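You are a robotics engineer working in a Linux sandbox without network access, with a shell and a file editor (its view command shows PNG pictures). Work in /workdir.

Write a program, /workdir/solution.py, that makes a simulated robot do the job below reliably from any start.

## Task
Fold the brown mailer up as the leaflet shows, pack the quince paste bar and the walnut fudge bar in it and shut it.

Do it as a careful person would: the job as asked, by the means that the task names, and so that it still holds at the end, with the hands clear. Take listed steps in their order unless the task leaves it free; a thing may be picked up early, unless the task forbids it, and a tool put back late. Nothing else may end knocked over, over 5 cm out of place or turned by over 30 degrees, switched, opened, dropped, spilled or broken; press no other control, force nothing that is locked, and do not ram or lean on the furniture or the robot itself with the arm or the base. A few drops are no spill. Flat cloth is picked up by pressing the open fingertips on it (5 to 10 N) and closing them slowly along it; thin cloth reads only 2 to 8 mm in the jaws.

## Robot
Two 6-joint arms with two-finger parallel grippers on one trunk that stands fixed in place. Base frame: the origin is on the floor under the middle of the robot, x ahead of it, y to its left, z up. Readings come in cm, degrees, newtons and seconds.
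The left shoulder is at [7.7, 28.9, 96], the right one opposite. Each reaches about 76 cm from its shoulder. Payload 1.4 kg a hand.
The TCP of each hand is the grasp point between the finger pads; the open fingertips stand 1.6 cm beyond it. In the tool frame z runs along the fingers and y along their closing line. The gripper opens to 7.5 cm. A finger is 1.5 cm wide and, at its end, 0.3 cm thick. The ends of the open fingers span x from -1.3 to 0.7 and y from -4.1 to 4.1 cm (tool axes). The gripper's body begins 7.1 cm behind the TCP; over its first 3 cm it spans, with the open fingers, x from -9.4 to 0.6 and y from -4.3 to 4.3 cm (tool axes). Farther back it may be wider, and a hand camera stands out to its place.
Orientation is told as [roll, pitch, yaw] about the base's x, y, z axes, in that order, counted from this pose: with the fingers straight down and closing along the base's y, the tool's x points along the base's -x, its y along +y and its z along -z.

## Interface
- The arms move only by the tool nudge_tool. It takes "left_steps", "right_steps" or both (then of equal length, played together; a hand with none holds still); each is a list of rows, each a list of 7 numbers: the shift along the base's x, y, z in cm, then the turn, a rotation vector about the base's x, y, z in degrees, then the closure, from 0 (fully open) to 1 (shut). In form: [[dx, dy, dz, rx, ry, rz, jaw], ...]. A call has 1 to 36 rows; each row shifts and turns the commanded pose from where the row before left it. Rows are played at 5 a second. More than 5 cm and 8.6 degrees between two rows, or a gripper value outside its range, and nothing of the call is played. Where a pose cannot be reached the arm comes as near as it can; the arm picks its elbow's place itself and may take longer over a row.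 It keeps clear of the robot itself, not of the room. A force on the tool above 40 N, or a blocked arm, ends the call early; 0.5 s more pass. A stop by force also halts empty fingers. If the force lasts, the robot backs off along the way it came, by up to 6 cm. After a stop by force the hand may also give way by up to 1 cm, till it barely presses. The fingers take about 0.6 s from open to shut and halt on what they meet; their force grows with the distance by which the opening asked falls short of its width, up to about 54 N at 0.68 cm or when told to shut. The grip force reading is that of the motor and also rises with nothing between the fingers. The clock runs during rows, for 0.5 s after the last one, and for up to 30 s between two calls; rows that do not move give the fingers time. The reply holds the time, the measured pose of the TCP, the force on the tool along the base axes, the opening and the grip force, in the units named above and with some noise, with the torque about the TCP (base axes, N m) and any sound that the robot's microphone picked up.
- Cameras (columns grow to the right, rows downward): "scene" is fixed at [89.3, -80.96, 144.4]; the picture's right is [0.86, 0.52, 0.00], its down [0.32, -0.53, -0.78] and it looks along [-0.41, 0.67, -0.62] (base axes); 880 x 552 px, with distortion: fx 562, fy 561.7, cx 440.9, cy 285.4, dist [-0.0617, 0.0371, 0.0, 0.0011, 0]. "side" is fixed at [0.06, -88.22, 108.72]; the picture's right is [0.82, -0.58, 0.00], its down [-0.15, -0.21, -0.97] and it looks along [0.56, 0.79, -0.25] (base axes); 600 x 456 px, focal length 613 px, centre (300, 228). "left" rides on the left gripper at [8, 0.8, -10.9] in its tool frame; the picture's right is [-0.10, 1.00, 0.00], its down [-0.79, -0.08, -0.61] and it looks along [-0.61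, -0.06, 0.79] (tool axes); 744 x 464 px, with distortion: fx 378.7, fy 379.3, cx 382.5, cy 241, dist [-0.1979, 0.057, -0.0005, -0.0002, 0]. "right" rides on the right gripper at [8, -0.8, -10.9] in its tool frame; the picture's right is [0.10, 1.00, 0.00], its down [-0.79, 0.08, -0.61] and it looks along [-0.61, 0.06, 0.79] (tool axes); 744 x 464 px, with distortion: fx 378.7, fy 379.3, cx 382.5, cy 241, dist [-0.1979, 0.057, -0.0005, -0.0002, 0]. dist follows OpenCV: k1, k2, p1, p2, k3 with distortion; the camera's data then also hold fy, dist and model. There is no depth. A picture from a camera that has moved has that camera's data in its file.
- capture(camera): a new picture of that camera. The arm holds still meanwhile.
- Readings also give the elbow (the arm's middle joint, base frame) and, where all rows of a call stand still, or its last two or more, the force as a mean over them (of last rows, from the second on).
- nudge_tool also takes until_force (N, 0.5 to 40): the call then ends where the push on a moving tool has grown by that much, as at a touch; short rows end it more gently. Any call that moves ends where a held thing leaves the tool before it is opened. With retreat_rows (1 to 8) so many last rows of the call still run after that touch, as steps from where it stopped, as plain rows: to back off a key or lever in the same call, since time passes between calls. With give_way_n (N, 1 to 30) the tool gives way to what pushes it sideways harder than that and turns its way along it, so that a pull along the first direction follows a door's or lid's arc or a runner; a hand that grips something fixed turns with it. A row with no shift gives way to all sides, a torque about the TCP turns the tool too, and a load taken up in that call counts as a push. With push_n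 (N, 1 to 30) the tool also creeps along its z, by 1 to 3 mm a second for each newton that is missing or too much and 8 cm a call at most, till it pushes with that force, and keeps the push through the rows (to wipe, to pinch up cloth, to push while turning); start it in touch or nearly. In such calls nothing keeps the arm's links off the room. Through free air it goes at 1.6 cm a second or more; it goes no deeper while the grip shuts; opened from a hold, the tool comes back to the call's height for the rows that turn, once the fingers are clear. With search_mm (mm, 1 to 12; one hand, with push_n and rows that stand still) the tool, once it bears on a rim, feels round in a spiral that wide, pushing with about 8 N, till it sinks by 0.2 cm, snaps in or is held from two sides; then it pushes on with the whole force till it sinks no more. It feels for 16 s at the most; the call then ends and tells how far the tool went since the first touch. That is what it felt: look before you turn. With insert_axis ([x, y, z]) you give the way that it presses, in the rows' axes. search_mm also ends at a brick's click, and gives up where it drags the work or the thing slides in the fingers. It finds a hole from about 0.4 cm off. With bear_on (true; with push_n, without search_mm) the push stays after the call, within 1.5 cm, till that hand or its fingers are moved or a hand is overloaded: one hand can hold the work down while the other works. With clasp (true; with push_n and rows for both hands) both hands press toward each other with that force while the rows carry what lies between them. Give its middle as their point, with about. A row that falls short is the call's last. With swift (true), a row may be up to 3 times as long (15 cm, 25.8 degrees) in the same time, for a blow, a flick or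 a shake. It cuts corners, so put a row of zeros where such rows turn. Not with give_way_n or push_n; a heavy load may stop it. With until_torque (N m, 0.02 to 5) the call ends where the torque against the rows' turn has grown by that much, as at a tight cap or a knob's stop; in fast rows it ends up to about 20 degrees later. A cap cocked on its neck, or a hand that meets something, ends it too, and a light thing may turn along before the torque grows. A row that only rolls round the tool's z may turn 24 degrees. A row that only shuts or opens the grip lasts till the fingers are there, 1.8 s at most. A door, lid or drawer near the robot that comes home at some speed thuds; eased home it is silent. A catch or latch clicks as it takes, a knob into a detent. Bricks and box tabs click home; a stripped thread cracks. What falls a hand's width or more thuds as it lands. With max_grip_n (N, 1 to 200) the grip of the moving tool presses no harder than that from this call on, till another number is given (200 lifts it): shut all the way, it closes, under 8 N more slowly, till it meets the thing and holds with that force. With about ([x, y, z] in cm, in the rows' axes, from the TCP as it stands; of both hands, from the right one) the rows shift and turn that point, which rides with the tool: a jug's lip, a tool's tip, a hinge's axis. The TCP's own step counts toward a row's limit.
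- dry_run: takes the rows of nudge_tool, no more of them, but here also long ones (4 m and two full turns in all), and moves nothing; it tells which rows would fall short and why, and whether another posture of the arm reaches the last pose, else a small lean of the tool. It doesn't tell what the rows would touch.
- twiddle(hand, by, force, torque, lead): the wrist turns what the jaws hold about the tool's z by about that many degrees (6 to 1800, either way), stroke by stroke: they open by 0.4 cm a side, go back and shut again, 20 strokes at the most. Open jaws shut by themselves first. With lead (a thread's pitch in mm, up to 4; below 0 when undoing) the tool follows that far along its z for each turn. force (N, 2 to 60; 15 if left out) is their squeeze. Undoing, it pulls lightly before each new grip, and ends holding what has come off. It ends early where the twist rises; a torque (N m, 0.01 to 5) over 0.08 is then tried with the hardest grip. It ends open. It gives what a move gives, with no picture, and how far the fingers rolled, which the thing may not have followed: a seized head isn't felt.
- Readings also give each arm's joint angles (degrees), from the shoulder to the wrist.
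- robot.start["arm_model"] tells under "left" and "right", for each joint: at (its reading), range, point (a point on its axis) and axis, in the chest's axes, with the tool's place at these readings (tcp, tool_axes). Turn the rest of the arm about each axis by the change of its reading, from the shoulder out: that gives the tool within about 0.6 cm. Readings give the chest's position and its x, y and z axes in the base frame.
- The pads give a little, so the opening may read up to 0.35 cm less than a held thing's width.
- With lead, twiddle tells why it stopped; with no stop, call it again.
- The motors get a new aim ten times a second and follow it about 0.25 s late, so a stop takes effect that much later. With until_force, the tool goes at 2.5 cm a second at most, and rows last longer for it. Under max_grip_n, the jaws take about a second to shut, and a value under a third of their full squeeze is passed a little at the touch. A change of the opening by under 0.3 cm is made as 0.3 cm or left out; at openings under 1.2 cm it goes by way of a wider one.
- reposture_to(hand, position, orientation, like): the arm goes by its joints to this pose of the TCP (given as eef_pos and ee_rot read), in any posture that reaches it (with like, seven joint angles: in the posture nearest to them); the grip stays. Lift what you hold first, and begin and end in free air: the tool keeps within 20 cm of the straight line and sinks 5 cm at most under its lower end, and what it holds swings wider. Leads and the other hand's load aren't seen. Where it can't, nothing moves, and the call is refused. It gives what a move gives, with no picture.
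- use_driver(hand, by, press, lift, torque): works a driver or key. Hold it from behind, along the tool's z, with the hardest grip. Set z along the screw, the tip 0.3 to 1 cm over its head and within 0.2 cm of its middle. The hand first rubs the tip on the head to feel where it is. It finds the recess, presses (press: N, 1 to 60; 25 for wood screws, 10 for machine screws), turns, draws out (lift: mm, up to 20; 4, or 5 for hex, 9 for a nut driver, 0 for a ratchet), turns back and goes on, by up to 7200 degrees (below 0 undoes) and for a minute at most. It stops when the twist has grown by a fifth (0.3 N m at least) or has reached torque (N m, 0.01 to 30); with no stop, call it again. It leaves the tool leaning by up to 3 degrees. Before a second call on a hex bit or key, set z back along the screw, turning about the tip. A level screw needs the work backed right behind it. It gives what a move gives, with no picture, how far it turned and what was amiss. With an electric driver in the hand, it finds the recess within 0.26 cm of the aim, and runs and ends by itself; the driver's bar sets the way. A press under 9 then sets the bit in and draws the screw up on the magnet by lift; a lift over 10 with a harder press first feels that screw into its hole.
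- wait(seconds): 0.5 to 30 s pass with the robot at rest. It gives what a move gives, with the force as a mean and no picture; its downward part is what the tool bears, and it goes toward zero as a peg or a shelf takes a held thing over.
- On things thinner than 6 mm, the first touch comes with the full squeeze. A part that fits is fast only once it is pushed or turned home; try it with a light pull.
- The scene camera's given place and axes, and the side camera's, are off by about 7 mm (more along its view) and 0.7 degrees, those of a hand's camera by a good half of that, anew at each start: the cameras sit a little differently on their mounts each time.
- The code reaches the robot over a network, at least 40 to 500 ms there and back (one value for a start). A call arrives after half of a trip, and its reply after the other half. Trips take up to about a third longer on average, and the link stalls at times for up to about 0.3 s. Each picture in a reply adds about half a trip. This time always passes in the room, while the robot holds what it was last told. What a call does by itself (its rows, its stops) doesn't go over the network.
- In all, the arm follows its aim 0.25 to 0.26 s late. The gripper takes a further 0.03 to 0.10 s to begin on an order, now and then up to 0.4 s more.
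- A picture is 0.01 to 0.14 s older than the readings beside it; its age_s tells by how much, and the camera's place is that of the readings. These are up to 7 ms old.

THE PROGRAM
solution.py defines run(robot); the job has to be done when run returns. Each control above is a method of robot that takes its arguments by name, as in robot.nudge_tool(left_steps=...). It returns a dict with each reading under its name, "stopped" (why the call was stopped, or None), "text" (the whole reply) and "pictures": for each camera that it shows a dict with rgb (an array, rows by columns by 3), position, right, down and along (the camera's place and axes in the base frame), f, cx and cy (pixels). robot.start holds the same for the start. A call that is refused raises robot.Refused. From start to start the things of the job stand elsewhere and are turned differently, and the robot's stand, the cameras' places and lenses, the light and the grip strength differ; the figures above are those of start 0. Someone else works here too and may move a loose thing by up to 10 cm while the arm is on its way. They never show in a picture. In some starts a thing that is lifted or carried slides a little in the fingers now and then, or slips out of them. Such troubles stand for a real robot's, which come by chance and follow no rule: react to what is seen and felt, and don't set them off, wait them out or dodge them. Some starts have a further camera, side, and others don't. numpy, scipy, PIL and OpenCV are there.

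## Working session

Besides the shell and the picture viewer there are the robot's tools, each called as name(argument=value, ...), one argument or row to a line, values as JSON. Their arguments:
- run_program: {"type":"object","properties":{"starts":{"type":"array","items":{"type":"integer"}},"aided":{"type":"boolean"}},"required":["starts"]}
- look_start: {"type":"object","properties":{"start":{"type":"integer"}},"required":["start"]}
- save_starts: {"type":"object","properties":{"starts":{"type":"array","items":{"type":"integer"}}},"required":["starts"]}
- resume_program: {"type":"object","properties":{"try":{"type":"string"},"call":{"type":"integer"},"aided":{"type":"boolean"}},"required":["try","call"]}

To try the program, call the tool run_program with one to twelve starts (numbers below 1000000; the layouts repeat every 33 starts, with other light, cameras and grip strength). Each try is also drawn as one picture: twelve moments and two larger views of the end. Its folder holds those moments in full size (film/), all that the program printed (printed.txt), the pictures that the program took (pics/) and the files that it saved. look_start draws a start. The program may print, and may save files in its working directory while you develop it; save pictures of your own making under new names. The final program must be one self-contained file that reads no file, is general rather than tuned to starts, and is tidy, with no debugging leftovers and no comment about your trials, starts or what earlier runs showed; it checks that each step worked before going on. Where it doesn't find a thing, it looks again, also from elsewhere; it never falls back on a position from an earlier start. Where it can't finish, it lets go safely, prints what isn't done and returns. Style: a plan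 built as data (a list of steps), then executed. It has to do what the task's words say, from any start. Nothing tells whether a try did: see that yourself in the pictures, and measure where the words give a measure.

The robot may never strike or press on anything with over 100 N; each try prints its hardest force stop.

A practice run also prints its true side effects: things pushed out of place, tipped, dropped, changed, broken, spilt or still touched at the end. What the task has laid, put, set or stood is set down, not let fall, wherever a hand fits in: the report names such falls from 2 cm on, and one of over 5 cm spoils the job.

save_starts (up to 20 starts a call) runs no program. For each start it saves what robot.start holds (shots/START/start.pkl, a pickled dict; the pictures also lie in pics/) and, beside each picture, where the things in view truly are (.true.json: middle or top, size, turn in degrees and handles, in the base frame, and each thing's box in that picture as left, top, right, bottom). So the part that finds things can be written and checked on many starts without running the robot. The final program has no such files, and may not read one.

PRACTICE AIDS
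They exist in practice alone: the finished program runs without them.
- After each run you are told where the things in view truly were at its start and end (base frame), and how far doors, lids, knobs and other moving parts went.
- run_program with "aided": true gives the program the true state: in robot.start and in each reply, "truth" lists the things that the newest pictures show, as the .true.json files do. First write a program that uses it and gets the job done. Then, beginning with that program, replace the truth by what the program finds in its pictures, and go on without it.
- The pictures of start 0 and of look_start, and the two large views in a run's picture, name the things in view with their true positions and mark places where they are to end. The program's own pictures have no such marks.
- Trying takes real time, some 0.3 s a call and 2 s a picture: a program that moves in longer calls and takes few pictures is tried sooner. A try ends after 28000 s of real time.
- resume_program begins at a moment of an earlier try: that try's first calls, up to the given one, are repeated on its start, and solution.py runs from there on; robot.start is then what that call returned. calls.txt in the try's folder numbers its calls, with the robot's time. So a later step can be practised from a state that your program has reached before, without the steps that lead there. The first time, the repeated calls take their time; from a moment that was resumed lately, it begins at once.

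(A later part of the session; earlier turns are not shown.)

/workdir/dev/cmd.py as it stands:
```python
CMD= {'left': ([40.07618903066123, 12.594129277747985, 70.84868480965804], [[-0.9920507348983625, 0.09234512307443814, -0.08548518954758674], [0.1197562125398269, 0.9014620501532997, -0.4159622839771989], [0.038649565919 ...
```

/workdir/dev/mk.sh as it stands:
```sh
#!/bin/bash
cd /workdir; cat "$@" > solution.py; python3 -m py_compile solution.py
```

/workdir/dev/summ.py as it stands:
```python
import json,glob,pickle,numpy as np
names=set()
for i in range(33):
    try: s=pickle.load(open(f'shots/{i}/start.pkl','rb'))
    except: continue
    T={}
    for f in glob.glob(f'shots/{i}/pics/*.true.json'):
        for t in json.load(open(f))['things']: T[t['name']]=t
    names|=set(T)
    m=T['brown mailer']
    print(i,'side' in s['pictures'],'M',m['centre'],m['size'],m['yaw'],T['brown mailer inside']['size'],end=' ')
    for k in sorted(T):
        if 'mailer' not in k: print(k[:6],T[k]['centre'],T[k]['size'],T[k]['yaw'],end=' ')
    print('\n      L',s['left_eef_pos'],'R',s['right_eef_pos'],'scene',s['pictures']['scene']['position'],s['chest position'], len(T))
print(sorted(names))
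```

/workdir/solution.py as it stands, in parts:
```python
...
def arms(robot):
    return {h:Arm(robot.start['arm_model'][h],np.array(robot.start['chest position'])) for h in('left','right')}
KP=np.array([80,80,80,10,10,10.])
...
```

View /workdir/view/s.jpg

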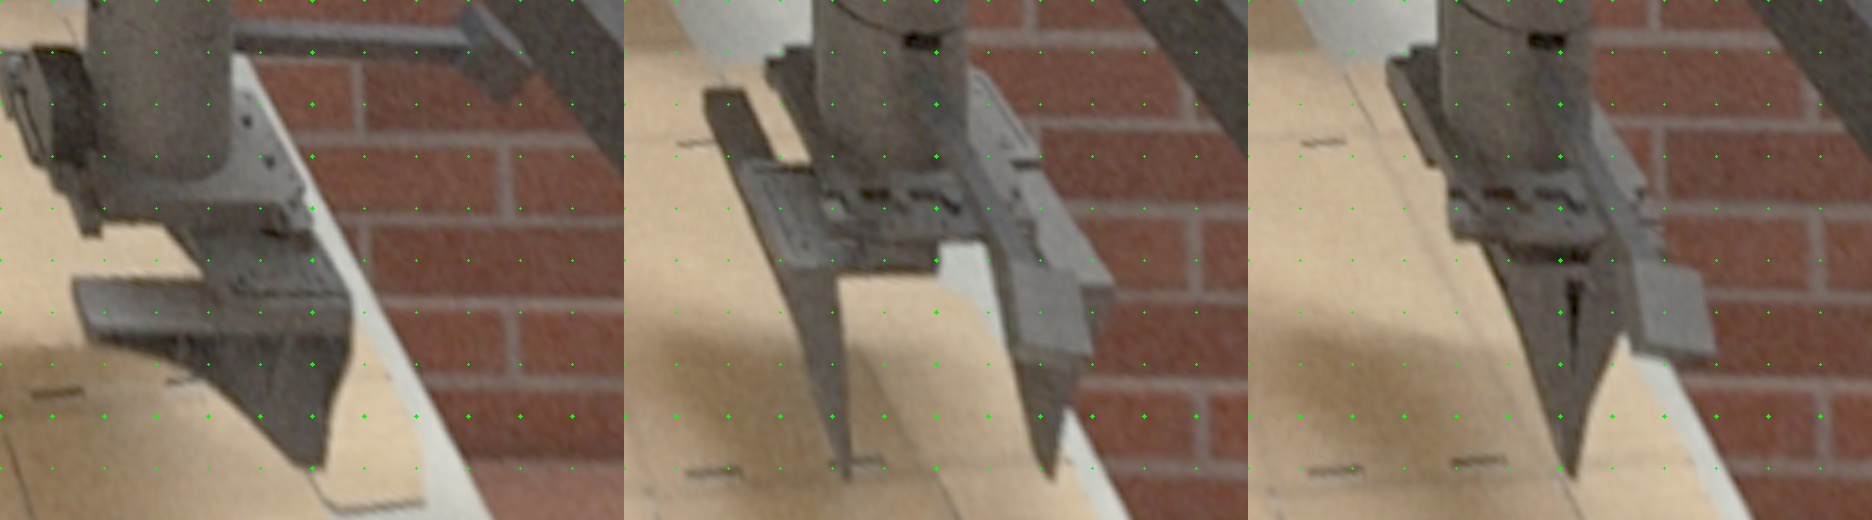

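```bash
cd /workdir
mkdir -p src; cat > src/10_base.py <<'EOF'
"""Fold the brown mailer, pack the two bars in it and shut it.

Lengths are in cm, angles in degrees, forces in N. The mailer's own axes are u (to its right), v (toward its lid)
and z (up from the table). A filter fits a hinged model of the mailer to its outline in the pictures and learns
the errors of the arms and cameras along with it. PLAN, at the end, lists the steps and the check on each.
"""
from dataclasses import dataclass, field, replace

import cv2
import numpy as np
from scipy.ndimage import map_coordinates
from scipy.spatial.transform import Rotation

TABLE = 74.0
HANDS = ("left", "right")
SIDE = {"left": -1, "right": 1}
OTHER = {"left": "right", "right": "left"}
UP = np.array([0.0, 0.0, 1.0])


class Trouble(Exception):
    """A step did not go as it should."""


# ---------------------------------------------------------------- geometry

def vec(*values):
    return np.array(values, float)


def unit(vector):
    return vector / (np.linalg.norm(vector, axis=-1, keepdims=True) + 1e-12)


def sin(degrees):
    return np.sin(np.radians(degrees))


def cos(degrees):
    return np.cos(np.radians(degrees))


def turn(vector):
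    return cv2.Rodrigues(np.radians(np.asarray(vector, float)))[0]


def turn_between(first, second):
    return Rotation.from_matrix(second @ first.T).as_rotvec(degrees=True)


def pose(position, axes):
    matrix = np.eye(4)
    matrix[:3, :3], matrix[:3, 3] = axes, position
    return matrix


def swing(pivot, vector):
    """The motion that turns about a point."""
    axes = turn(vector)
    return pose(pivot - axes @ pivot, axes)


def shifted(error):
    """The motion by a shift and a turn, given as six numbers."""
    return pose(error[:3], turn(error[3:6]))


def carry(matrix, points):
    return np.asarray(points, float) @ matrix[:3, :3].T + matrix[:3, 3]


def squared(axes):
    left, _, right = np.linalg.svd(np.asarray(axes, float))
    return left @ right


def wrap(degrees):
    return (degrees + 180) % 360 - 180

EOF
cat > src/20_mailer.py <<'EOF'

# ---------------------------------------------------------------- the mailer

BOARD = 0.3


def both_halves(half):
    return half + [(-u, v) for u, v in reversed(half)]


@dataclass
class Panel:
    """A piece of the flat blank, hinged to its parent along u or v; `out` points away from the hinge."""
    parent: str
    hinge: float
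    out: tuple
    corners: list

    def __post_init__(self):
        self.out = vec(*self.out, 0)
        self.axis = np.cross(self.out, UP)
        self.pivot = self.out * self.hinge + UP * BOARD / 2
        corners = np.array([(u, v, BOARD / 2) for u, v in self.corners])
        if np.cross(corners, np.roll(corners, -1, 0))[:, 2].sum() < 0:
            corners = corners[::-1]
        rim, along = [], []
        for a, b in zip(corners, np.roll(corners, -1, 0)):
            count = max(1, round(np.linalg.norm(b - a) / 0.45))
            rim += [a + (b - a) * (i + 0.5) / count for i in range(count)]
            along += [unit(b - a)] * count
        self.rim, self.along = np.array(rim), np.array(along)


def blank():
    panels = {
        "floor": Panel(None, 0, (0, 1), both_halves([(9.32, -5.65), (9.32, 5.65)])),
        "front wall": Panel("floor", 5.65, (0, -1), both_halves(
            [(0.3, -10.75), (0.85, -11.15), (1.07, -11.78), (9, -11.78), (9, -5.65)])),
        "back wall": Panel("floor", 5.65, (0, 1), both_halves([(9, 5.65), (9, 11.76)])),
        "lid": Panel("back wall", 11.76, (0, 1), both_halves([(8.22, 11.76), (8.22, 22.7)])),
        "tuck flap": Panel("lid", 22.7, (0, 1), both_halves(
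            [(7.72, 22.7), (7.72, 26.2), (7.44, 27.2), (6.7, 27.93), (5.72, 28.22)])),
    }
    ear = [(9, 5.97), (13.9, 5.97), (14.2, 6.25), (14.2, 10.03), (11.75, 11.39), (9, 11.59)]
    inner = [(16.1, 5.39), (22, 5.1), (22, 4.05), (22.27, 3.85), (22.27, 2.1), (22, 1.9)]
    wing = [(8.22, 12), (9.4, 12.36), (10.6, 13.1), (12.05, 14.72), (13.38, 16.75), (13.38, 20.3), (8.22, 22.1)]
    for side, s in SIDE.items():
        for name, parent, hinge, corners in (
                ("front ear", "front wall", 9, [(u, -v) for u, v in ear]),
                ("back ear", "back wall", 9, ear),
                ("outer wall", "floor", 9.32, [(9.32, -5.8), (15.42, -5.8), (15.42, 5.8), (9.32, 5.8)]),
                ("wall top", f"{side} outer wall", 15.42, [(15.42, -5.42), (16.1, -5.4), (16.1, 5.4), (15.42, 5.42)]),
                ("inner wall", f"{side} wall top", 16.1, inner + [(u, -v) for u, v in reversed(inner)]),
                ("wing", "lid", 8.22, wing)):
            panels[f"{side} {name}"] = Panel(parent, hinge, (s, 0), [(s * u, v) for u, v in corners])
    return panels


PANELS = blank()
CREASES = list(PANELS)[1:]


def panel_poses(place, angles):
    """Where each panel is carried to, for the mailer at (x, y, yaw) with these crease angles."""
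    poses = {"floor": pose((place[0], place[1], TABLE), turn(UP * place[2]))}
    for name, angle in zip(CREASES, angles):
        panel = PANELS[name]
        poses[name] = poses[panel.parent] @ swing(panel.pivot, panel.axis * angle)
    return poses


def hangs_on(name):
    """The creases between the floor and this panel."""
    return [] if name == "floor" else [name] + hangs_on(PANELS[name].parent)

EOF
cat > src/30_arm.py <<'EOF'

# ---------------------------------------------------------------- the arms

TIP = vec(0, 0, 1.6)
FULL_OPENING = 7.5
FINGERS_DOWN = np.diag([-1.0, 1.0, -1.0])
JOINTS = [0, 1, 3, 4, 5, 6]
STIFFNESS = vec(80, 80, 80, 10, 10, 10)             # N m per radian
FRICTION = vec(0.25, 0.6, 0.55, 0.5, 0.35, 0.3)     # degrees by which a joint trails its command
# An arm's flaws: joint offsets, its foot's shift and turn, its camera's shift and turn.
FLAW_SPREAD = vec(1.5, 1.5, 1.5, 3, 3, 3, 1, 0.7, 0.5, 0.4, 0.4, 0.4, 0.3, 0.3, 0.3, 0.4, 0.4, 0.4)


def hand_parts(opening):
    """The hand as convex parts, each given by its corners in the tool's axes."""
    def block(xs, ys, zs):
        return np.array([(x, y, z) for x in xs for y in ys for z in zs], float)
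    blade = [(0.7, 0, 1.6), (0.7, 0.3, 1.6), (-0.7, 0, 1.6), (-0.7, 0.3, 1.6), (-4.5, 0, -2), (-4.5, 1.2, -2)]
    finger = np.vstack([blade, block((0.9, -9), (0, 2.5), (-4.7, -6.5))]) + (0, opening / 2, 0)
    return [finger, finger * (1, -1, 1), block((0.9, -9.4), (-4.5, 4.5), (-6, -9)),
            block((-1.3, -7.3), (-3, 3), (-9, -24))]


class Arm:
    """One arm: its kinematics, its last readings and its last command."""

    def __init__(self, name, start):
        model, chest = start["arm_model"][name], np.array(start["chest position"])
        self.name = name
        self.zero = np.array(model["at"])[JOINTS]
        self.limits = np.array(model["range"])[JOINTS].T
        self.points = np.array(model["point"])[JOINTS] + chest
        self.axes = unit(np.array(model["axis"])[JOINTS])
        self.tool = pose(np.array(model["tcp"]) + chest, squared(np.array(model["tool_axes"]).T))
        self.flaws = np.zeros(len(FLAW_SPREAD))
        self.read(start)
        self.jaw = round(1 - self.opening / FULL_OPENING, 2)
        self.take_as_commanded()

    def read(self, reply):
        tilt = Rotation.from_euler("xyz", reply[f"{self.name}_ee_rot"], degrees=True).as_matrix()
        self.reading = pose(reply[f"{self.name}_eef_pos"], tilt @ FINGERS_DOWN)
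        self.joints = np.array(reply[f"{self.name}_joint angles"])[JOINTS]
        self.opening = reply[f"{self.name}_width"]
        self.force = np.array(reply[f"{self.name}_ft_force"])

    def take_as_commanded(self):
        self.command, self.goal, self.lead = self.reading, self.joints, np.zeros(6)
        self.aim = Aim(self.tip(), self.true_pose()[:3, :3], self.jaw)

    def chain(self, joints):
        """The tool's pose, and a point on each joint's axis with that axis."""
        motion, points, axes = np.eye(4), [], []
        for point, axis, angle in zip(self.points, self.axes, joints - self.zero):
            points.append(motion[:3, :3] @ point + motion[:3, 3])
            axes.append(motion[:3, :3] @ axis)
            motion = motion @ swing(point, axis * angle)
        return motion @ self.tool, np.array(points), np.array(axes)

    def foot(self, flaws):
        return pose(flaws[6:9], np.eye(3)) @ swing(self.points[0], flaws[9:12])

    def correction(self, joints, flaws):
        """The motion from where the tool is read to where it is."""
        return self.foot(flaws) @ self.chain(joints + flaws[:6])[0] @ np.linalg.inv(self.chain(joints)[0])

    def true_pose(self):
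        return self.correction(self.joints, self.flaws) @ self.reading

    def tip(self, at=TIP):
        return carry(self.true_pose(), at)

    def solve(self, target, joints):
        """The joint readings that bring the tool truly to a pose, and by how far they miss it."""
        target = np.linalg.inv(self.foot(self.flaws)) @ target
        for _ in range(40):
            tool, points, axes = self.chain(joints + self.flaws[:6])
            gap = np.r_[target[:3, 3] - tool[:3, 3], 20 * np.radians(turn_between(tool[:3, :3], target[:3, :3]))]
            if np.linalg.norm(gap) < 0.005:
                break
            slope = np.vstack([np.cross(axes, tool[:3, 3] - points).T, 20 * axes.T])
            step = np.degrees(np.linalg.solve(slope.T @ slope + 0.5 * np.eye(6), slope.T @ gap))
            joints = np.clip(joints + step * min(1, 20 / abs(step).max()), self.limits[0] + 1, self.limits[1] - 1)
        return joints, np.linalg.norm(gap)

    def command_for(self, aim):
        """The command that takes the arm on to an aim, leading it by its joints' friction and give."""
        goal, miss = self.solve(aim.pose(), self.goal)
        if miss > 0.5:
            raise Trouble(f"the {self.name} hand cannot reach {np.round(aim.point, 1)}")
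        self.lead = np.clip(self.lead + 2 * (goal - self.goal), -FRICTION, FRICTION)
        self.goal = goal
        tool, points, axes = self.chain(goal)
        torque = np.cross(axes, carry(tool, aim.at) - points) @ aim.force / 100
        return self.chain(goal + self.lead + np.degrees(torque / STIFFNESS))[0]


@dataclass
class Aim:
    """Where a point of the tool is to be, how the tool stands, the jaws' closure and the push at that point."""
    point: np.ndarray
    axes: np.ndarray
    jaw: float
    force: np.ndarray = field(default_factory=lambda: np.zeros(3))
    at: np.ndarray = field(default_factory=TIP.copy)

    def pose(self):
        return pose(self.point - self.axes @ self.at, self.axes)

    def toward(self, other, share):
        def mix(a, b):
            return a + (b - a) * share
        return Aim(mix(carry(self.pose(), other.at), other.point),
                   turn(turn_between(self.axes, other.axes) * share) @ self.axes,
                   mix(self.jaw, other.jaw), mix(self.force, other.force), other.at)

    def moved(self, shift, force=(0, 0, 0)):
        return replace(self, point=self.point + shift, force=vec(*force))

EOF
cat > src/40_sight.py <<'EOF'

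# ---------------------------------------------------------------- seeing

class Picture:
    """A picture with its camera's lens, the place that it was read at and the arms' readings."""

    def __init__(self, camera, shot, arms):
        self.camera, self.rgb = camera, shot["rgb"]
        self.reading = pose(shot["position"], squared(np.stack([shot["right"], shot["down"], shot["along"]], 1)))
        self.focal = vec(shot["f"], shot.get("fy", shot["f"]))
        self.centre = vec(shot["cx"], shot["cy"])
        self.dist = np.asarray(shot.get("dist", np.zeros(5)), float)
        self.hands = {name: (arm.joints, arm.reading, arm.opening) for name, arm in arms.items()}
        self.smooth = cv2.GaussianBlur(self.rgb.astype(np.float32), (0, 0), 0.8)
        self.place = self.reading

    def project(self, points, place=None):
        place = self.place if place is None else place
        seen = (points - place[:3, 3]) @ place[:3, :3]
        flat = np.clip(seen[..., :2] / np.maximum(seen[..., 2:], 0.5), -3, 3)
        x, y = flat[..., 0], flat[..., 1]
        k1, k2, p1, p2 = self.dist[:4]
        r2 = np.minimum(x * x + y * y, 3)
        radial = 1 + k1 * r2 + k2 * r2 * r2
        return np.stack([x * radial + 2 * p1 * x * y + p2 * (r2 + 2 * x * x),
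                         y * radial + p1 * (r2 + 2 * y * y) + 2 * p2 * x * y], -1) * self.focal + self.centre

    def blank_mask(self):
        return np.zeros(self.rgb.shape[:2], np.uint8)

    def tint(self, table):
        """Each pixel's warmth and greenness against the table's colour."""
        red, green, blue = np.moveaxis(np.log(self.smooth / table + 0.02), -1, 0)
        return red - blue, green - (red + blue) / 2


def sample(image, pixels, outside=0.0):
    return map_coordinates(image, [pixels[..., 1], pixels[..., 0]], order=1, cval=outside, output=np.float32)


def fill(mask, pixels):
    cv2.fillPoly(mask, [np.round(pixels * 4).astype(np.int32)], 1, shift=2)


class Belief:
    """What is known, and how well, of the arms' flaws, the scene camera, the mailer's place and its creases."""
    FLAWS = {"left": slice(0, 18), "right": slice(18, 36)}
    SCENE, PLACE, ANGLES, JITTER = slice(36, 42), slice(42, 45), slice(45, 61), slice(61, 67)
    JITTER_SPREAD = vec(0.07, 0.07, 0.07, 0.12, 0.12, 0.12)

    def __init__(self, arms):
        self.arms = arms
        spread = np.r_[FLAW_SPREAD, FLAW_SPREAD, [0.8] * 6, [2, 2, 3], [0.2] * len(CREASES), self.JITTER_SPREAD]
        self.state, self.doubt = np.zeros(len(spread)), np.diag(spread ** 2)

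    @property
    def place(self):
        return self.state[self.PLACE]

    def index(self, crease):
        return self.ANGLES.start + CREASES.index(crease)

    def angle(self, crease):
        return self.state[self.index(crease)]

    def spread(self, crease):
        return self.doubt[self.index(crease), self.index(crease)] ** 0.5

    def poses(self, state=None):
        state = self.state if state is None else state
        return panel_poses(state[self.PLACE], state[self.ANGLES])

    def reset(self, where, values, spread):
        """Forget some of the state and put a guess in its stead."""
        self.state[where] = values
        self.doubt[where, :] = self.doubt[:, where] = 0
        index = np.arange(len(self.state))[where]
        self.doubt[index, index] = np.square(spread)

    def guess(self, crease, angle, spread):
        self.reset(self.index(crease), angle, spread)

    def loosen(self, shift, yaw):
        self.doubt[self.PLACE, self.PLACE] += np.diag(vec(shift, shift, yaw) ** 2)

    def camera_place(self, picture, state):
        if picture.camera not in HANDS:
            return picture.reading @ shifted(state[self.SCENE])
        flaws = state[self.FLAWS[picture.camera]]
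        correction = self.arms[picture.camera].correction(picture.hands[picture.camera][0], flaws)
        return correction @ picture.reading @ shifted(flaws[12:]) @ shifted(state[self.JITTER])

    def camera_slope(self, picture, state):
        """How the camera shifts and turns with each number of the state."""
        slope, numbers = np.zeros((6, len(state))), np.arange(len(state))
        own = np.r_[numbers[self.FLAWS[picture.camera]], numbers[self.JITTER]] if picture.camera in HANDS \
            else numbers[self.SCENE]
        here = self.camera_place(picture, state)
        for i in own:
            there = self.camera_place(picture, state + 0.1 * (numbers == i))
            slope[:, i] = 10 * np.r_[there[:3, 3] - here[:3, 3], np.radians(turn_between(here[:3, :3], there[:3, :3]))]
        return slope

    def hands_mask(self, picture):
        mask = picture.blank_mask()
        for name, (joints, reading, opening) in picture.hands.items():
            tool = self.arms[name].correction(joints, self.state[self.FLAWS[name]]) @ reading
            for part in hand_parts(opening)[:3 if name == picture.camera else 4]:
                shares = np.linspace(0, 1, 6)[:, None, None, None]
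                points = carry(tool, (part[:, None] * shares + part * (1 - shares)).reshape(-1, 3))
                points = points[(points - picture.place[:3, 3]) @ picture.place[:3, 2] > 2]
                if len(points) > 2:
                    fill(mask, cv2.convexHull(picture.project(points).astype(np.float32)))
        return cv2.dilate(mask, np.ones((13, 13), np.uint8))

    def mailer_mask(self, picture, poses):
        mask = picture.blank_mask()
        for name, panel in PANELS.items():
            for face in (-1, 1):
                fill(mask, picture.project(carry(poses[name], panel.rim + UP * face * BOARD / 2)))
        return mask

    def card_map(self, picture):
        """How much each pixel looks like brown card (1) and unlike it (0); not a number where the hands hide it."""
        hidden = self.hands_mask(picture) > 0
        place = self.place
        grid = np.mgrid[-26:27:1.5, -26:27:1.5].reshape(2, -1).T + place[:2]
        pixels = picture.project(np.c_[grid, np.full(len(grid), TABLE)])
        pixels = pixels[sample(hidden.astype(np.uint8), pixels, 1) == 0].astype(int)
        colours = picture.smooth[pixels[:, 1], pixels[:, 0]] + 1
        warmth = np.log(colours[:, 0] / colours[:, 2])
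        grey = colours[(abs(warmth) < 0.27) & (colours.mean(1) > 60) & (colours.max(1) < 250)]
        table = np.median(grey / grey.mean(1, keepdims=True), 0) * 150 if len(grey) > 10 else vec(150, 150, 150)
        warmth, greenness = picture.tint(table)
        card = np.clip(warmth / 0.42, 0, 1) * np.clip((0.15 - abs(greenness)) / 0.06, 0, 1)
        return np.where(hidden, np.nan, card)

    def silhouette(self, picture, poses):
        """The mailer's edges that stand against the background: points, panels, pixels and outward normals."""
        points, owners, alongs, outs = [], [], [], []
        for name, panel in PANELS.items():
            axes = poses[name][:3, :3]
            for face in (-1, 1):
                rim = carry(poses[name], panel.rim + UP * face * BOARD / 2)
                out, sight = np.cross(panel.along, UP) @ axes.T, rim - picture.place[:3, 3]
                keep = ((sight * out).sum(1) * (sight @ axes[:, 2] * face) < 0) & (sight @ picture.place[:3, 2] > 3)
                points.append(rim[keep])
                owners += [name] * keep.sum()
                alongs.append(panel.along[keep] @ axes.T)
                outs.append(out[keep] + axes[:, 2] * face)
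        points, alongs, outs = np.vstack(points), np.vstack(alongs), np.vstack(outs)
        pixels = picture.project(points)
        normals = unit(picture.project(points + 0.05 * alongs) - pixels) @ [[0, 1], [-1, 0]]
        normals *= np.sign(((picture.project(points + 0.05 * outs) - pixels) * normals).sum(1, keepdims=True))
        mask = self.mailer_mask(picture, poses)
        free = sample(mask, pixels[:, None] + normals[:, None] * [[2.5], [4.5]], 1).max(1) < 0.5
        return points[free], np.array(owners)[free], pixels[free], normals[free]

    def edge_slopes(self, picture, state, poses, points, owners, normals):
        """By how many pixels each edge point moves outward with each number of the state."""
        pixels = picture.project(points)
        pull = np.stack([((picture.project(points + 0.01 * axis) - pixels) * normals).sum(1) * 100
                         for axis in np.eye(3)], 1)
        slopes = -np.c_[pull, np.cross(points - picture.place[:3, 3], pull)] @ self.camera_slope(picture, state)
        slopes[:, self.PLACE] = np.c_[pull[:, :2], np.radians(np.cross(points - poses["floor"][:3, 3], pull)[:, 2])]
        for name in set(owners):
            own = owners == name
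            for crease in hangs_on(name):
                pivot, axis = carry(poses[crease], PANELS[crease].pivot), poses[crease][:3, :3] @ PANELS[crease].axis
                slopes[own, self.index(crease)] = np.radians(np.cross(points[own] - pivot, pull[own]) @ axis)
        return slopes

    def fit(self, picture):
        """Fit the state to the mailer's outline. Gives it with its doubt, and per panel the edge points seen and met."""
        self.reset(self.JITTER, 0, self.JITTER_SPREAD)
        state, sure = self.state.copy(), np.linalg.inv(self.doubt)
        picture.place = self.camera_place(picture, state)
        card = self.card_map(picture)
        for reach in (48, 32, 20, 12, 8, 5, 4, 3):
            picture.place, poses = self.camera_place(picture, state), self.poses(state)
            points, owners, pixels, normals = self.silhouette(picture, poses)
            slopes = self.edge_slopes(picture, state, poses, points, owners, normals)
            leeway = np.minimum(reach, 3 + 3 * np.sqrt(((slopes @ self.doubt) * slopes).sum(1)))
            offsets, clear, found = find_edges(card, pixels, normals, leeway)
            start = state.copy()
            for softness in np.geomspace(max(1, reach / 2), max(0.8, reach / 10), 6):
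                misses = offsets - slopes @ (state - start)
                weights = found / (1 + (misses / softness) ** 2) / max(2, reach / 4) ** 2
                evidence = (slopes.T * weights) @ slopes
                state = start + np.linalg.solve(sure + evidence,
                                                slopes.T @ (weights * offsets) + sure @ (self.state - start))
        picture.place = self.camera_place(picture, state)
        met = found & (abs(misses) < 2)
        tally = {name: vec(clear[owners == name].sum(), met[owners == name].sum()) for name in PANELS}
        return state, np.linalg.inv(sure + evidence), tally

    def accept(self, state, doubt):
        self.state, self.doubt = state, (doubt + doubt.T) / 2
        for name, arm in self.arms.items():
            arm.flaws = state[self.FLAWS[name]].copy()

    def see_fingertips(self, picture):
        """Learn how a hand's camera sits on its mount from where it shows the two fingertips."""
        _, tool, opening = picture.hands[picture.camera]
        mount = np.arange(len(self.state))[self.FLAWS[picture.camera]][12:]
        for side in (-1, 1):
            corner = carry(tool, (0.62, side * (opening / 2 + 0.1), 1.58))
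            expected = picture.project(corner, picture.reading @ shifted(self.state[mount]))
            seen = find_fingertip(picture, expected)
            if seen is None:
                continue
            slopes = np.zeros((2, len(self.state)))
            for i, change in zip(mount, 0.1 * np.eye(6)):
                moved = picture.project(corner, picture.reading @ shifted(self.state[mount] + change))
                slopes[:, i] = 10 * (moved - expected)
            doubt = slopes @ self.doubt @ slopes.T + 2.5 ** 2 * np.eye(2)
            if (seen - expected) @ np.linalg.solve(doubt, seen - expected) < 12:
                gain = self.doubt @ slopes.T @ np.linalg.inv(doubt)
                self.accept(self.state + gain @ (seen - expected), self.doubt - gain @ slopes @ self.doubt)


def find_edges(card, pixels, normals, leeway):
    """Along each normal, the offset of the likeliest step from card to background; whether in view; whether found."""
    reach = int(leeway.max(initial=1)) + 5
    steps = np.arange(-reach, reach + 1)
    line = sample(card, pixels[:, None] + steps[:, None] * normals[:, None], np.nan)
    drop = (line[:, :-6] + line[:, 1:-5] + line[:, 2:-4] - line[:, 4:-2] - line[:, 5:-1] - line[:, 6:]) / 3
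    steps, rows = steps[3:-3], np.arange(len(pixels))
    clear = np.isfinite(drop[:, reach - 3])
    drop = np.nan_to_num(drop)
    best = np.argmax(drop * np.clip(1 - 0.4 * (steps / leeway[:, None]) ** 2, 0, 1), 1).clip(1, len(steps) - 2)
    before, peak, after = drop[rows, best - 1], drop[rows, best], drop[rows, best + 1]
    offsets = steps[best] + np.clip(0.5 * (before - after) / np.minimum(before - 2 * peak + after, -1e-3), -1, 1)
    return offsets, clear, (peak > 0.35) & (abs(offsets) <= leeway)


def find_fingertip(picture, expected):
    """The top of the dark finger near a pixel, or None."""
    x, y = (expected - 25).astype(int)
    patch = picture.smooth[y:y + 60, x:x + 51].max(2)
    dark, behind = np.percentile(patch[50:], 15), np.percentile(patch[:8], 20)
    _, labels = cv2.connectedComponents((patch < (dark + behind) / 2).astype(np.uint8))
    rows, columns = np.nonzero(labels == np.bincount(labels[-1][labels[-1] > 0], minlength=2).argmax())
    if behind < dark + 35 or not len(rows) or rows.min() == 0 or np.ptp(columns[rows <= rows.min() + 3]) > 12:
        return None
    return vec(x + columns[rows <= rows.min() + 2].mean(), y + rows.min() - 0.5)

EOF
cat > dev/t2.py <<'EOF'
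import pickle,time,glob
exec(''.join(open(f).read() for f in sorted(glob.glob('/workdir/src/[1-4]*.py'))))
np.set_printoptions(precision=2,suppress=True,linewidth=200)
data,am,ch=pickle.load(open('runs/022_start30/data.pkl','rb'))
st=dict(data[0][2]); st['arm_model']=am
arms={h:Arm(h,st) for h in HANDS}; B=Belief(arms); B.state[B.PLACE]=[42.5,4,-94]
order=[0]+[k for pair in zip(range(1,17),range(17,33)) for k in pair]
for i in order:
    h,p,r,T=data[i]
    for a in arms.values(): a.read(r)
    P=Picture(h,p,arms); t=time.time()
    if h in HANDS: t0=arms[h].tip(); B.see_fingertips(P); c0=B.poses()['floor']
    s,d,tally=B.fit(P); B.accept(s,d)
    if h in HANDS: e=(B.camera_place(P,s)@np.linalg.inv(B.camera_place(P,s*(np.arange(67)<61)))); tip=arms[h].tip(); rel=carry(np.linalg.inv(B.poses()['floor']),carry(e,tip))-carry(np.linalg.inv(c0),t0)
    else: rel=0
    print(i,h,sum(tally.values()),B.place,'tip surprise',rel,'%.2fs'%(time.time()-t))
print(arms['left'].flaws,arms['right'].flaws,B.state[B.SCENE],B.state[B.ANGLES],sep='\n')
EOF
python3 dev/t2.py
```

```text
0 scene [367. 367.] [ 42.36   4.51 -96.48] tip surprise 0 0.09s
1 left [177. 174.] [ 41.76   4.4  -96.18] tip surprise [-0.45  0.59 -0.03] 0.13s
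17 right [112. 111.] [ 42.04   4.45 -96.14] tip surprise [-0.26  0.19  0.41] 0.12s
2 left [192. 191.] [ 41.68   4.41 -95.88] tip surprise [-0.08  0.23 -0.29] 0.12s
18 right [239. 238.] [ 41.72   4.52 -95.94] tip surprise [-0.16 -0.19 -0.17] 0.12s
3 left [203. 199.] [ 41.68   4.46 -95.88] tip surprise [ 0.   -0.11 -0.04] 0.13s
19 right [173. 172.] [ 41.64   4.44 -95.88] tip surprise [-0.15 -0.09  0.08] 0.13s
4 left [198. 200.] [ 41.8    4.48 -96.04] tip surprise [-0.15 -0.07  0.33] 0.12s
20 right [175. 174.] [ 41.81   4.49 -96.06] tip surprise [-0.07  0.   -0.02] 0.12s
5 left [152. 152.] [ 41.84   4.5  -96.1 ] tip surprise [-0.11  0.11 -0.08] 0.12s
21 right [221. 219.] [ 41.88   4.53 -96.11] tip surprise [ 0.09 -0.03 -0.1 ] 0.13s
6 left [206. 205.] [ 41.88   4.55 -96.11] tip surprise [ 0.15 -0.17  0.15] 0.13s
22 right [188. 190.] [ 41.92   4.57 -96.12] tip surprise [0.11 0.04 0.1 ] 0.23s
7 left [170. 166.] [ 41.91   4.58 -96.11] tip surprise [ 0.13  0.02 -0.04] 0.13s
23 right [182. 182.] [ 41.91   4.58 -96.11] tip surprise [-0.02 -0.04 -0.04] 0.12s
8 left [190. 190.] [ 41.9    4.59 -96.11] tip surprise [ 0.    0.09 -0.03] 0.12s
24 right [217. 217.] [ 41.89   4.58 -96.1 ] tip surprise [-0.09 -0.    0.03] 0.13s
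9 left [246. 242.] [ 41.92   4.58 -96.12] tip surprise [-0.   -0.04  0.06] 0.13s
25 right [159. 162.] [ 41.91   4.58 -96.11] tip surprise [-0.05  0.07 -0.07] 0.12s
10 left [150. 144.] [ 41.89   4.58 -96.1 ] tip surprise [-0.11  0.21  0.01] 0.12s
26 right [233. 235.] [ 41.9    4.58 -96.1 ] tip surprise [-0.08  0.03  0.03] 0.23s
11 left [172. 170.] [ 41.89   4.57 -96.09] tip surprise [ 0.02  0.01 -0.03] 0.12s
27 right [218. 217.] [ 41.9    4.59 -96.1 ] tip surprise [-0.   -0.11  0.02] 0.13s
12 left [198. 197.] [ 41.9    4.58 -96.1 ] tip surprise [-0.05 -0.09 -0.05] 0.13s
28 right [211. 210.] [ 41.9    4.58 -96.09] tip surprise [ 0.02 -0.09  0.01] 0.13s
13 left [119. 112.] [ 41.91   4.58 -96.1 ] tip surprise [-0.05  0.01 -0.07] 0.12s
29 right [176. 174.] [ 41.91   4.57 -96.1 ] tip surprise [-0.04  0.01  0.01] 0.13s
14 left [169. 168.] [ 41.89   4.58 -96.09] tip surprise [-0.04  0.12  0.  ] 0.13s
30 right [255. 257.] [ 41.9    4.58 -96.09] tip surprise [ 0.   -0.1   0.02] 0.13s
15 left [210. 208.] [ 41.91   4.58 -96.09] tip surprise [-0.08  0.    0.04] 0.13s
31 right [178. 179.] [ 41.91   4.6  -96.08] tip surprise [-0.04 -0.12 -0.03] 0.24s
16 left [190. 189.] [ 41.92   4.59 -96.1 ] tip surprise [-0.04  0.04 -0.02] 0.14s
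32 right [236. 233.] [ 41.91   4.59 -96.09] tip surprise [-0.15 -0.07  0.  ] 0.14s
[-0.17  0.18  0.69  1.32 -1.02 -0.18  1.05  0.12  0.05  0.28 -0.73  0.03 -0.04 -0.09  0.15 -0.3   0.11 -0.04]
[-0.28 -0.24  0.24 -2.83 -0.46  3.45 -0.86 -0.28  0.13 -0.58 -0.34 -0.02  0.29  0.21  0.11 -0.41  0.1  -0.22]
[ 0.   -0.69 -0.37 -0.3  -0.63 -0.1 ]
[-0.02  0.13  0.13 -0.01 -0.    0.08 -0.05  0.09  0.1   0.07  0.01  0.02 -0.04  0.    0.01 -0.06]
```

```bash
cd /workdir
cat > src/50_body.py <<'EOF'

# ---------------------------------------------------------------- moving

class Body:
    """The robot with what it believes: moves the hands to true poses and takes pictures."""

    def __init__(self, robot):
        self.robot = robot
        self.arms = {name: Arm(name, robot.start) for name in HANDS}
        self.belief = Belief(self.arms)
        self.sounds = []

    def read(self, reply):
        for arm in self.arms.values():
            arm.read(reply)
        self.sounds += [str(value) for key, value in reply.items() if "sound" in key or "microphone" in key]

    def wait(self, seconds):
        self.read(self.robot.wait(seconds=seconds))

    def picture(self, camera):
        return Picture(camera, self.robot.capture(camera=camera)["pictures"][camera], self.arms)

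    def move(self, routes, pace=2.0, rest=0, **options):
        """Take hands through their aims in step with each other, by `pace` cm a row, and slow down at the end."""
        routes = {hand: [route] if isinstance(route, Aim) else route for hand, route in routes.items()}
        arms = [self.arms[hand] for hand in routes]
        saved = [(arm.aim, arm.goal, arm.lead) for arm in arms]
        commands, legs = [], list(zip(*routes.values()))
        try:
            for number, leg in enumerate(legs, 1):
                count = max(rows_between(arm.aim, aim, pace) for arm, aim in zip(arms, leg))
                shares = np.arange(1, count + 1) / count
                for share in np.r_[shares[:-1], 1 - 0.25 / count, 1] if number == len(legs) else shares:
                    aims = [arm.aim.toward(aim, share) for arm, aim in zip(arms, leg)]
                    commands.append([(arm.command_for(aim), aim.jaw) for arm, aim in zip(arms, aims)])
                for arm, aim in zip(arms, leg):
                    arm.aim = aim
        except Trouble:
            for arm, (arm.aim, arm.goal, arm.lead) in zip(arms, saved):
                pass
            raise
        self.play(arms, commands + commands[-1:] * rest, **options)

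    def play(self, arms, commands, **options):
        rows = {arm.name: [] for arm in arms}
        for command in commands:
            steps = [np.r_[goal[:3, 3] - arm.command[:3, 3], turn_between(arm.command[:3, :3], goal[:3, :3])]
                     for arm, (goal, _) in zip(arms, command)]
            parts = 1 + int(max(max(np.linalg.norm(step[:3]) / 4.9, np.linalg.norm(step[3:]) / 8.4) for step in steps))
            for arm, step, (goal, jaw) in zip(arms, steps, command):
                arm.command, arm.jaw = goal, float(np.clip(jaw, 0, 1))
                rows[arm.name] += [[*(step / parts).tolist(), arm.jaw]] * parts
        for first in range(0, len(rows[arms[0].name]), 36):
            reply = self.robot.nudge_tool(**{f"{hand}_steps": own[first:first + 36] for hand, own in rows.items()},
                                          **options)
            self.read(reply)
            fault = reply["stopped"] or next((f"{key}: {reply[key]}" for key in reply if "out of reach" in key), None)
            if fault:
                for arm in arms:
                    arm.take_as_commanded()
                raise Trouble(f"the move was cut short ({fault})")

    def at(self, u, v, z):
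        """A point given in the mailer's axes."""
        return carry(self.belief.poses()["floor"], (u, v, z))

    def way(self, u, v, z):
        """A direction given in the mailer's axes."""
        return turn(UP * self.belief.place[2]) @ vec(u, v, z)

    def local(self, point):
        return carry(np.linalg.inv(self.belief.poses()["floor"]), point)


def rows_between(first, second, pace):
    distance = np.linalg.norm(carry(first.pose(), second.at) - second.point)
    twist = np.linalg.norm(turn_between(first.axes, second.axes))
    return int(np.ceil(max(distance / pace, twist / 7, np.linalg.norm(second.force - first.force) / 4,
                           abs(second.jaw - first.jaw) * 3, 0.1)))


def leaning(lean, toward, camera):
    """A tool that leans from upright toward one level direction, with its camera toward another."""
    upright = np.stack([unit(camera), np.cross(-UP, unit(camera)), -UP], 1)
    return turn(np.cross(UP, unit(toward)) * lean) @ upright


def bearing(degrees):
    return vec(cos(degrees), sin(degrees), 0)


def pad(axes, toward, opening=FULL_OPENING):
    """The inner corner of the fingertip that lies toward a direction, in the tool's axes."""
    return TIP + (0, np.sign(axes[:, 1] @ toward) * opening / 2, 0)

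EOF
cat > dev/h.py <<'EOF'

import pickle
np.set_printoptions(precision=2, suppress=True, linewidth=200)
SHORT={'brown mailer ':'','left ':'L','right ':'R','front ':'f','back ':'b','inner wall':'in','outer wall':'out','wall top':'top','lid wing':'wing','tuck flap':'tuck'}
class Spy:
    """wraps the robot: keeps truth, call count, and saves the body's state after each call for resumes"""
    def __init__(s,robot):
        s.robot=robot; s.start=robot.start; s.T={}; s.n=0; s.r=robot.start; s.take(robot.start); s.body=None; s.snaps={}; s.pics=[]
    def take(s,r):
        s.seen=[]
        for t in r.get('truth') or []: s.T[t['name']]=t; s.seen.append(t['name'])
        if 'time' in r and 'left_eef_pos' in r: s.r=r
    def __getattr__(s,name):
        def f(**kw):
            r=getattr(s.robot,name)(**kw); s.n+=1; s.take(r)
            extra={k:v for k,v in r.items() if not k.startswith(('left_','right_','chest','left joints','right joints')) and k not in('stopped','text','time','truth','pictures','stops so far','taken')}
            if extra or r.get('stopped'): print('  EXTRA',s.n,extra,r.get('stopped'))
            return r
        return f
    def ang(s,*keys):
        o=[]
        for k in sorted(s.T):
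            t=s.T[k]
            if 'now' in t and 'mailer' in k:
                fresh=k in s.seen
                for a,b in SHORT.items(): k=k.replace(a,b)
                if (any(q in k for q in keys) if keys else abs(t['now'])>=1.5): o.append('%s=%.0f%s'%(k,t['now'],'' if fresh else '?'))
        return ' '.join(o)
    def M(s):
        m=s.T.get('brown mailer')
        return 'M(%.1f,%.1f,%.1f y%.0f t%.0f)'%(*m['centre'],m['yaw'],m['tilt']) if m else ''
    def mark(s,tag):
        b=s.body; keep={k:v for k,v in vars(b).items() if k!='robot'}
        s.snaps[tag]=(s.n,pickle.dumps(plain(keep))); pickle.dump(s.snaps,open('snaps.pkl','wb')); print('MARK',tag,s.n,'t%.0f'%s.r['time'])
def plain(keep):
    out={}
    for k,v in keep.items():
        if k=='arms': out[k]={h:{q:(vars(w) if q=='aim' else w) for q,w in vars(a).items()} for h,a in v.items()}
        elif k=='belief': out[k]=(v.state,v.doubt)
        elif isinstance(v,(int,float,str,list,tuple,dict,set,np.ndarray,type(None))): out[k]=v
    return out
def boot(robot,cls=None):
    s=Spy(robot); b=(cls or Body)(s); s.body=b
    if 'SNAP' in globals():
        import base64,zlib
        s.n,blob=pickle.loads(zlib.decompress(base64.b64decode(SNAP))); d=pickle.loads(blob)
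        for h,a in d.pop('arms').items():
            a['aim']=Aim(**a['aim']); vars(b.arms[h]).update(a)
        b.belief.state,b.belief.doubt=d.pop('belief'); vars(b).update(d)
    return s,b
def show(b,s,h,tag='',*keys):
    a=b.arms[h]; p=b.local(a.tip(a.aim.at))
    print(tag,h[0],'(%.1f,%.1f,%.1f)'%tuple(p),'e',(p-b.local(a.aim.point)).round(1),'F',(turn(-UP*b.belief.place[2])@a.force).round(0),s.M(),s.ang(*keys))
def look(b,cam):
    P=b.picture(cam)
    if cam in HANDS and b.arms[cam].opening>3: b.belief.see_fingertips(P)
    st,d,t=b.belief.fit(P); b.belief.accept(st,d); return sum(t.values())
def calibrate(b,s):
    m=s.T['brown mailer']; b.belief.reset(Belief.PLACE,[*m['centre'][:2],m['yaw']],[.5,.5,1])
    home={h:Aim(vec(30,-SIDE[h]*36,97),FINGERS_DOWN,0) for h in HANDS}
    b.move(home,pace=4); o=[look(b,'scene')]
    c=b.at(0,6,0); c=vec(np.clip(c[0],38,46),np.clip(c[1],-4,4),TABLE)
    for dx,dy,z,lean,tw,cam in((-4,15,14,5,0,0),(-2,12,10,40,90,0),(2,14,9,30,160,-20),(0,16,15,15,90,80),(-3,13,9,35,100,70)):
        aims={}
        for h in HANDS:
            g=-SIDE[h]; aims[h]=Aim(c+vec(dx,g*dy,z),leaning(lean,bearing(g*tw),bearing(g*(180-cam))),0)
        b.move(aims,pace=3,rest=2); o+=[look(b,h) for h in HANDS]
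    print('cal',' '.join('%d/%d'%(x[1],x[0]) for x in o),b.belief.place,s.M())
def sync(b,s):
    """belief <- truth, keeping the gauge offset found at calibration"""
    m=s.T['brown mailer']; b.belief.state[Belief.PLACE]=np.r_[m['centre'][:2],m['yaw']]+b.gauge
    for c in CREASES:
        t=s.T.get('brown mailer '+c.replace('wing','lid wing'))
        if t: b.belief.state[b.belief.index(c)]=t['now']
EOF
cat > dev/snap.py <<'EOF'
#!/usr/bin/env python3
"""snap.py RUN TAG -> dev/cmd.py with SNAP; prints the call to resume from"""
import sys,glob,pickle,base64,zlib
run=glob.glob(f'/workdir/runs/{int(sys.argv[1]):03d}_*')[0]
s=pickle.load(open(run+'/snaps.pkl','rb'))[sys.argv[2]]
open('/workdir/dev/cmd.py','w').write('\nSNAP=%r\n'%base64.b64encode(zlib.compress(pickle.dumps(s))).decode()); print(run.split('/')[-1],s[0])
EOF
python3 dev/summ.py | grep -v '^ ' | cut -c1-200 | awk '{print $1,$4,$5,$10}' | head -33 | tr '\n' ';'
cat > dev/e5.py <<'EOF'

def run(robot):
    s,b=boot(robot); calibrate(b,s); m=s.T['brown mailer']; b.gauge=b.belief.place-np.r_[m['centre'][:2],m['yaw']]; s.mark('cal')
    L=lambda: b.arms['left']
    b.move({'right':Aim(vec(30,-30,92),FINGERS_DOWN,1)},pace=3)
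    R=leaning(30,bearing(100),bearing(170))
    for F,jaw,R,d in((5,1,R,(0,5,0)),(12,1,R,(0,-5,0)),(8,0,leaning(20,bearing(180),bearing(180)),(0,5,0)),(8,1,leaning(0,bearing(180),bearing(180)),(-4,-3,0))):
        a=Aim(b.at(0,2,.3),R,jaw)
        b.move({'left':[a.moved(UP*3),a.moved(UP*.5)]}); show(b,s,'left','above'); b.move({'left':a.moved(0,-UP*F)},pace=.5); show(b,s,'left','down')
        d=vec(*d); b.move({'left':a.moved(d,-UP*F+unit(d)*F*.5)},pace=.5); show(b,s,'left','drag')
        t=L().tip(); b.move({'left':[replace(a,point=t),replace(a,point=t+UP*3)]}); sync(b,s)
EOF
dev/mk.sh src/[1-5]*.py dev/h.py dev/e5.py
```

```text
0 [47.2, -0.8, -54.0;1 [38.7, -9.2, -118.0;2 [45.4, -0.4, -101.0;3 [41.7, -12.3, -119.0;4 [38.8, 6.0, -145.0;5 [45.9, 18.8, 122.0;6 [45.6, -14.6, -125.0;7 [51.0, -6.6, 133.0;8 [49.9, -20.4, 150.0;9 [49.9, -11.4, -13.0;10 [40.8, 0.0, -73.0;11 [44.4, 3.3, -20.0;12 [36.8, -8.7, -91.0;13 [31.6, -9.7, -90.0;14 [53.7, 5.7, 48.0;15 [35.8, -0.2, -100.0;16 [36.1, 1.1, -87.0;17 [39.5, -4.8, -78.0;18 [39.4, 13.3, -140.0;19 [47.5, -9.0, -59.0;20 [44.4, -11.8, -80.0;21 [44.3, -10.6, 165.0;22 [42.1, -17.7, 6.0;23 [45.1, -1.4, -159.0;24 [41.2, 0.1, 112.0;25 [32.4, 3.7, -105.0;26 [36.6, -11.2, -50.0;27 [53.0, -10.8, 51.0;28 [32.5, 0.9, -91.0;29 [47.4, 4.2, -55.0;30 [41.5, 4.7, -96.0;31 [47.2, -16.6, 15.0;32 [40.1, -8.1, -126.0;
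```

run_program(
  starts=[22],
  aided=true,
)

```text
start 22: the program crashed; ended at 43 s after 26 calls; force stops 0; side effects: none; picture: runs/024_start22/film.png
truly, at the start (base frame, cm): brown mailer middle [42.1, -17.7, 74.1], turned 6.0 degrees; quince paste bar middle [35.1, 20.1, 74.9], turned -131.0 degrees; brown mailer inside top [42.0, -17.3, 74.3], turned 6.0 degrees; walnut fudge bar middle [43.0, -50.0, 74.8], turned -104.0 degrees; brown mailer left lid wing middle [30.0, -1.5, 74.1], turned to 0.0 degrees (shut 90.0, open 0.0); brown mailer tuck flap middle [39.6, 7.6, 74.1], turned to -0.0 degrees (shut 90.0, open 0.0); brown mailer left back ear middle [29.8, -10.3, 74.1], turned to 0.0 degrees (shut 90.0, open 0.0); brown mailer lid middle [40.4, -0.5, 74.1], turned to -0.0 degrees (shut 90.0, open 0.0); brown mailer back wall middle [41.2, -9.0, 74.1], turned to -0.0 degrees (shut 90.0, open 0.0); brown mailer left outer wall middle [29.7, -18.9, 74.1], turned to -0.0 degrees (shut 90.0, open 0.0); brown mailer left wall top middle [26.4, -19.2, 74.1], turned to -0.0 degrees (shut 90.0, open 0.0); brown mailer left inner wall middle [23.1, -19.6, 74.1], turned to -0.0 degrees (shut 90.0, open 0.0); brown mailer right lid wing middle [50.8, 0.5, 74.1], turned to 0.0 degrees (shut 90.0, open 0.0); brown mailer right back ear middle [52.7, -8.1, 74.1], turned to 0.0 degrees (shut 90.0, open 0.0); brown mailer left front ear middle [31.5, -27.3, 74.1], turned to -0.0 degrees (shut 90.0, open 0.0); brown mailer front wall middle [42.9, -26.3, 74.1], turned to 0.0 degrees (shut 90.0, open 0.0)
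truly, at the end (base frame, cm): brown mailer middle [42.2, -18.8, 74.1], turned 6.0 degrees; quince paste bar middle [35.1, 20.1, 74.9], turned -131.0 degrees; brown mailer inside top [42.2, -18.4, 74.3], turned 6.0 degrees; walnut fudge bar middle [43.0, -50.0, 74.8], turned -104.0 degrees; brown mailer back wall middle [41.3, -10.1, 74.1], turned to -0.0 degrees (shut 90.0, open 0.0); brown mailer front wall middle [43.1, -27.4, 74.2], turned to 0.0 degrees (shut 90.0, open 0.0); brown mailer left back ear middle [29.9, -11.4, 74.2], turned to 0.0 degrees (shut 90.0, open 0.0); brown mailer left outer wall middle [29.9, -20.1, 74.2], turned to 0.0 degrees (shut 90.0, open 0.0); brown mailer right back ear middle [52.8, -9.1, 74.2], turned to 0.0 degrees (shut 90.0, open 0.0); brown mailer right outer wall middle [54.5, -17.6, 74.2], turned to 0.0 degrees (shut 90.0, open 0.0); brown mailer lid middle [40.5, -1.6, 74.1], turned to 0.0 degrees (shut 90.0, open 0.0); brown mailer left wall top middle [26.5, -20.4, 74.2], turned to 0.0 degrees (shut 90.0, open 0.0); brown mailer left front ear middle [31.6, -28.5, 74.2], turned to 0.0 degrees (shut 90.0, open 0.0); brown mailer right wall top middle [57.9, -17.2, 74.2], turned to 0.0 degrees (shut 90.0, open 0.0); brown mailer right front ear middle [54.5, -26.2, 74.2], turned to 0.0 degrees (shut 90.0, open 0.0); brown mailer left lid wing middle [30.1, -2.6, 74.2], turned to 0.0 degrees (shut 90.0, open 0.0)
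truly, parts that move: brown mailer left lid wing turns from 90 (shut) to 0 (open) degrees: 0 at the start, 0 to 0 on the way, 0 at the end; brown mailer tuck flap turns from 90 (shut) to 0 (open) degrees: -0 at the start, -0 to -0 on the way, -0 at the end; brown mailer left back ear turns from 90 (shut) to 0 (open) degrees: 0 at the start, 0 to 0 on the way, 0 at the end; brown mailer lid turns from 90 (shut) to 0 (open) degrees: -0 at the start, -0 to -0 on the way, 0 at the end; brown mailer back wall turns from 90 (shut) to 0 (open) degrees: -0 at the start, -0 to -0 on the way, -0 at the end; brown mailer left outer wall turns from 90 (shut) to 0 (open) degrees: -0 at the start, -0 to -0 on the way, 0 at the end; brown mailer left wall top turns from 90 (shut) to 0 (open) degrees: -0 at the start, -0 to -0 on the way, 0 at the end; brown mailer left inner wall turns from 90 (shut) to 0 (open) degrees: -0 at the start, -0 to -0 on the way, -0 at the end
cal 320/347 147/147 157/159 171/173 136/141 141/143 165/163 178/187 176/198 210/240 169/174 [ 41.77 -17.64   5.97] M(42.1,-17.7,74.1 y6 t0)
MARK cal 17 t21
above l (-0.1,2.0,1.0) e [-0.1 -0.   0.2] F [0. 0. 1.] M(42.1,-17.7,74.1 y6 t0) 
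down l (-0.1,2.1,0.8) e [-0.1  0.1  0.5] F [ 2. -1.  8.] M(42.1,-17.7,74.1 y6 t0) 
drag l (0.6,6.6,0.7) e [ 0.  -0.4  0.4] F [ 1. -4.  4.] M(42.0,-14.2,74.1 y6 t0) 
above l (-0.0,2.0,0.9) e [-0.   0.   0.1] F [-2.  1.  2.] M(42.0,-14.1,74.2 y6 t0) 
down l (-0.2,2.2,0.4) e [-0.2  0.2  0.1] F [-1.  1. 14.] M(42.0,-14.1,74.1 y6 t0) 
drag l (-0.4,-2.9,0.7) e [0.2 0.1 0.4] F [ 3.  4. 12.] M(42.2,-18.6,74.1 y6 t0) 
Traceback (most recent call last):
  File "solution.py", line 699, in run
    b.move({'left':[a.moved(UP*3),a.moved(UP*.5)]}); show(b,s,'left','above'); b.move({'left':a.moved(0,-UP*F)},pace=.5); show(b,s,'left','down')
    ~~~~~~^^^^^^^^^^^^^^^^^^^^^^^^^^^^^^^^^^^^^^^^^
  File "solution.py", line 556, in move
    commands.append([(arm.command_for(aim), aim.jaw) for arm, aim in zip(arms, aims)])
                      ~~~~~~~~~~~~~~~^^^^^
  File "solution.py", line 244, in command_for
    raise Trouble(f"the {self.name} hand cannot reach {np.round(aim.point, 1)}")
<run_path>.Trouble: the left hand cannot reach [ 41.7 -16.8  77.4]
```

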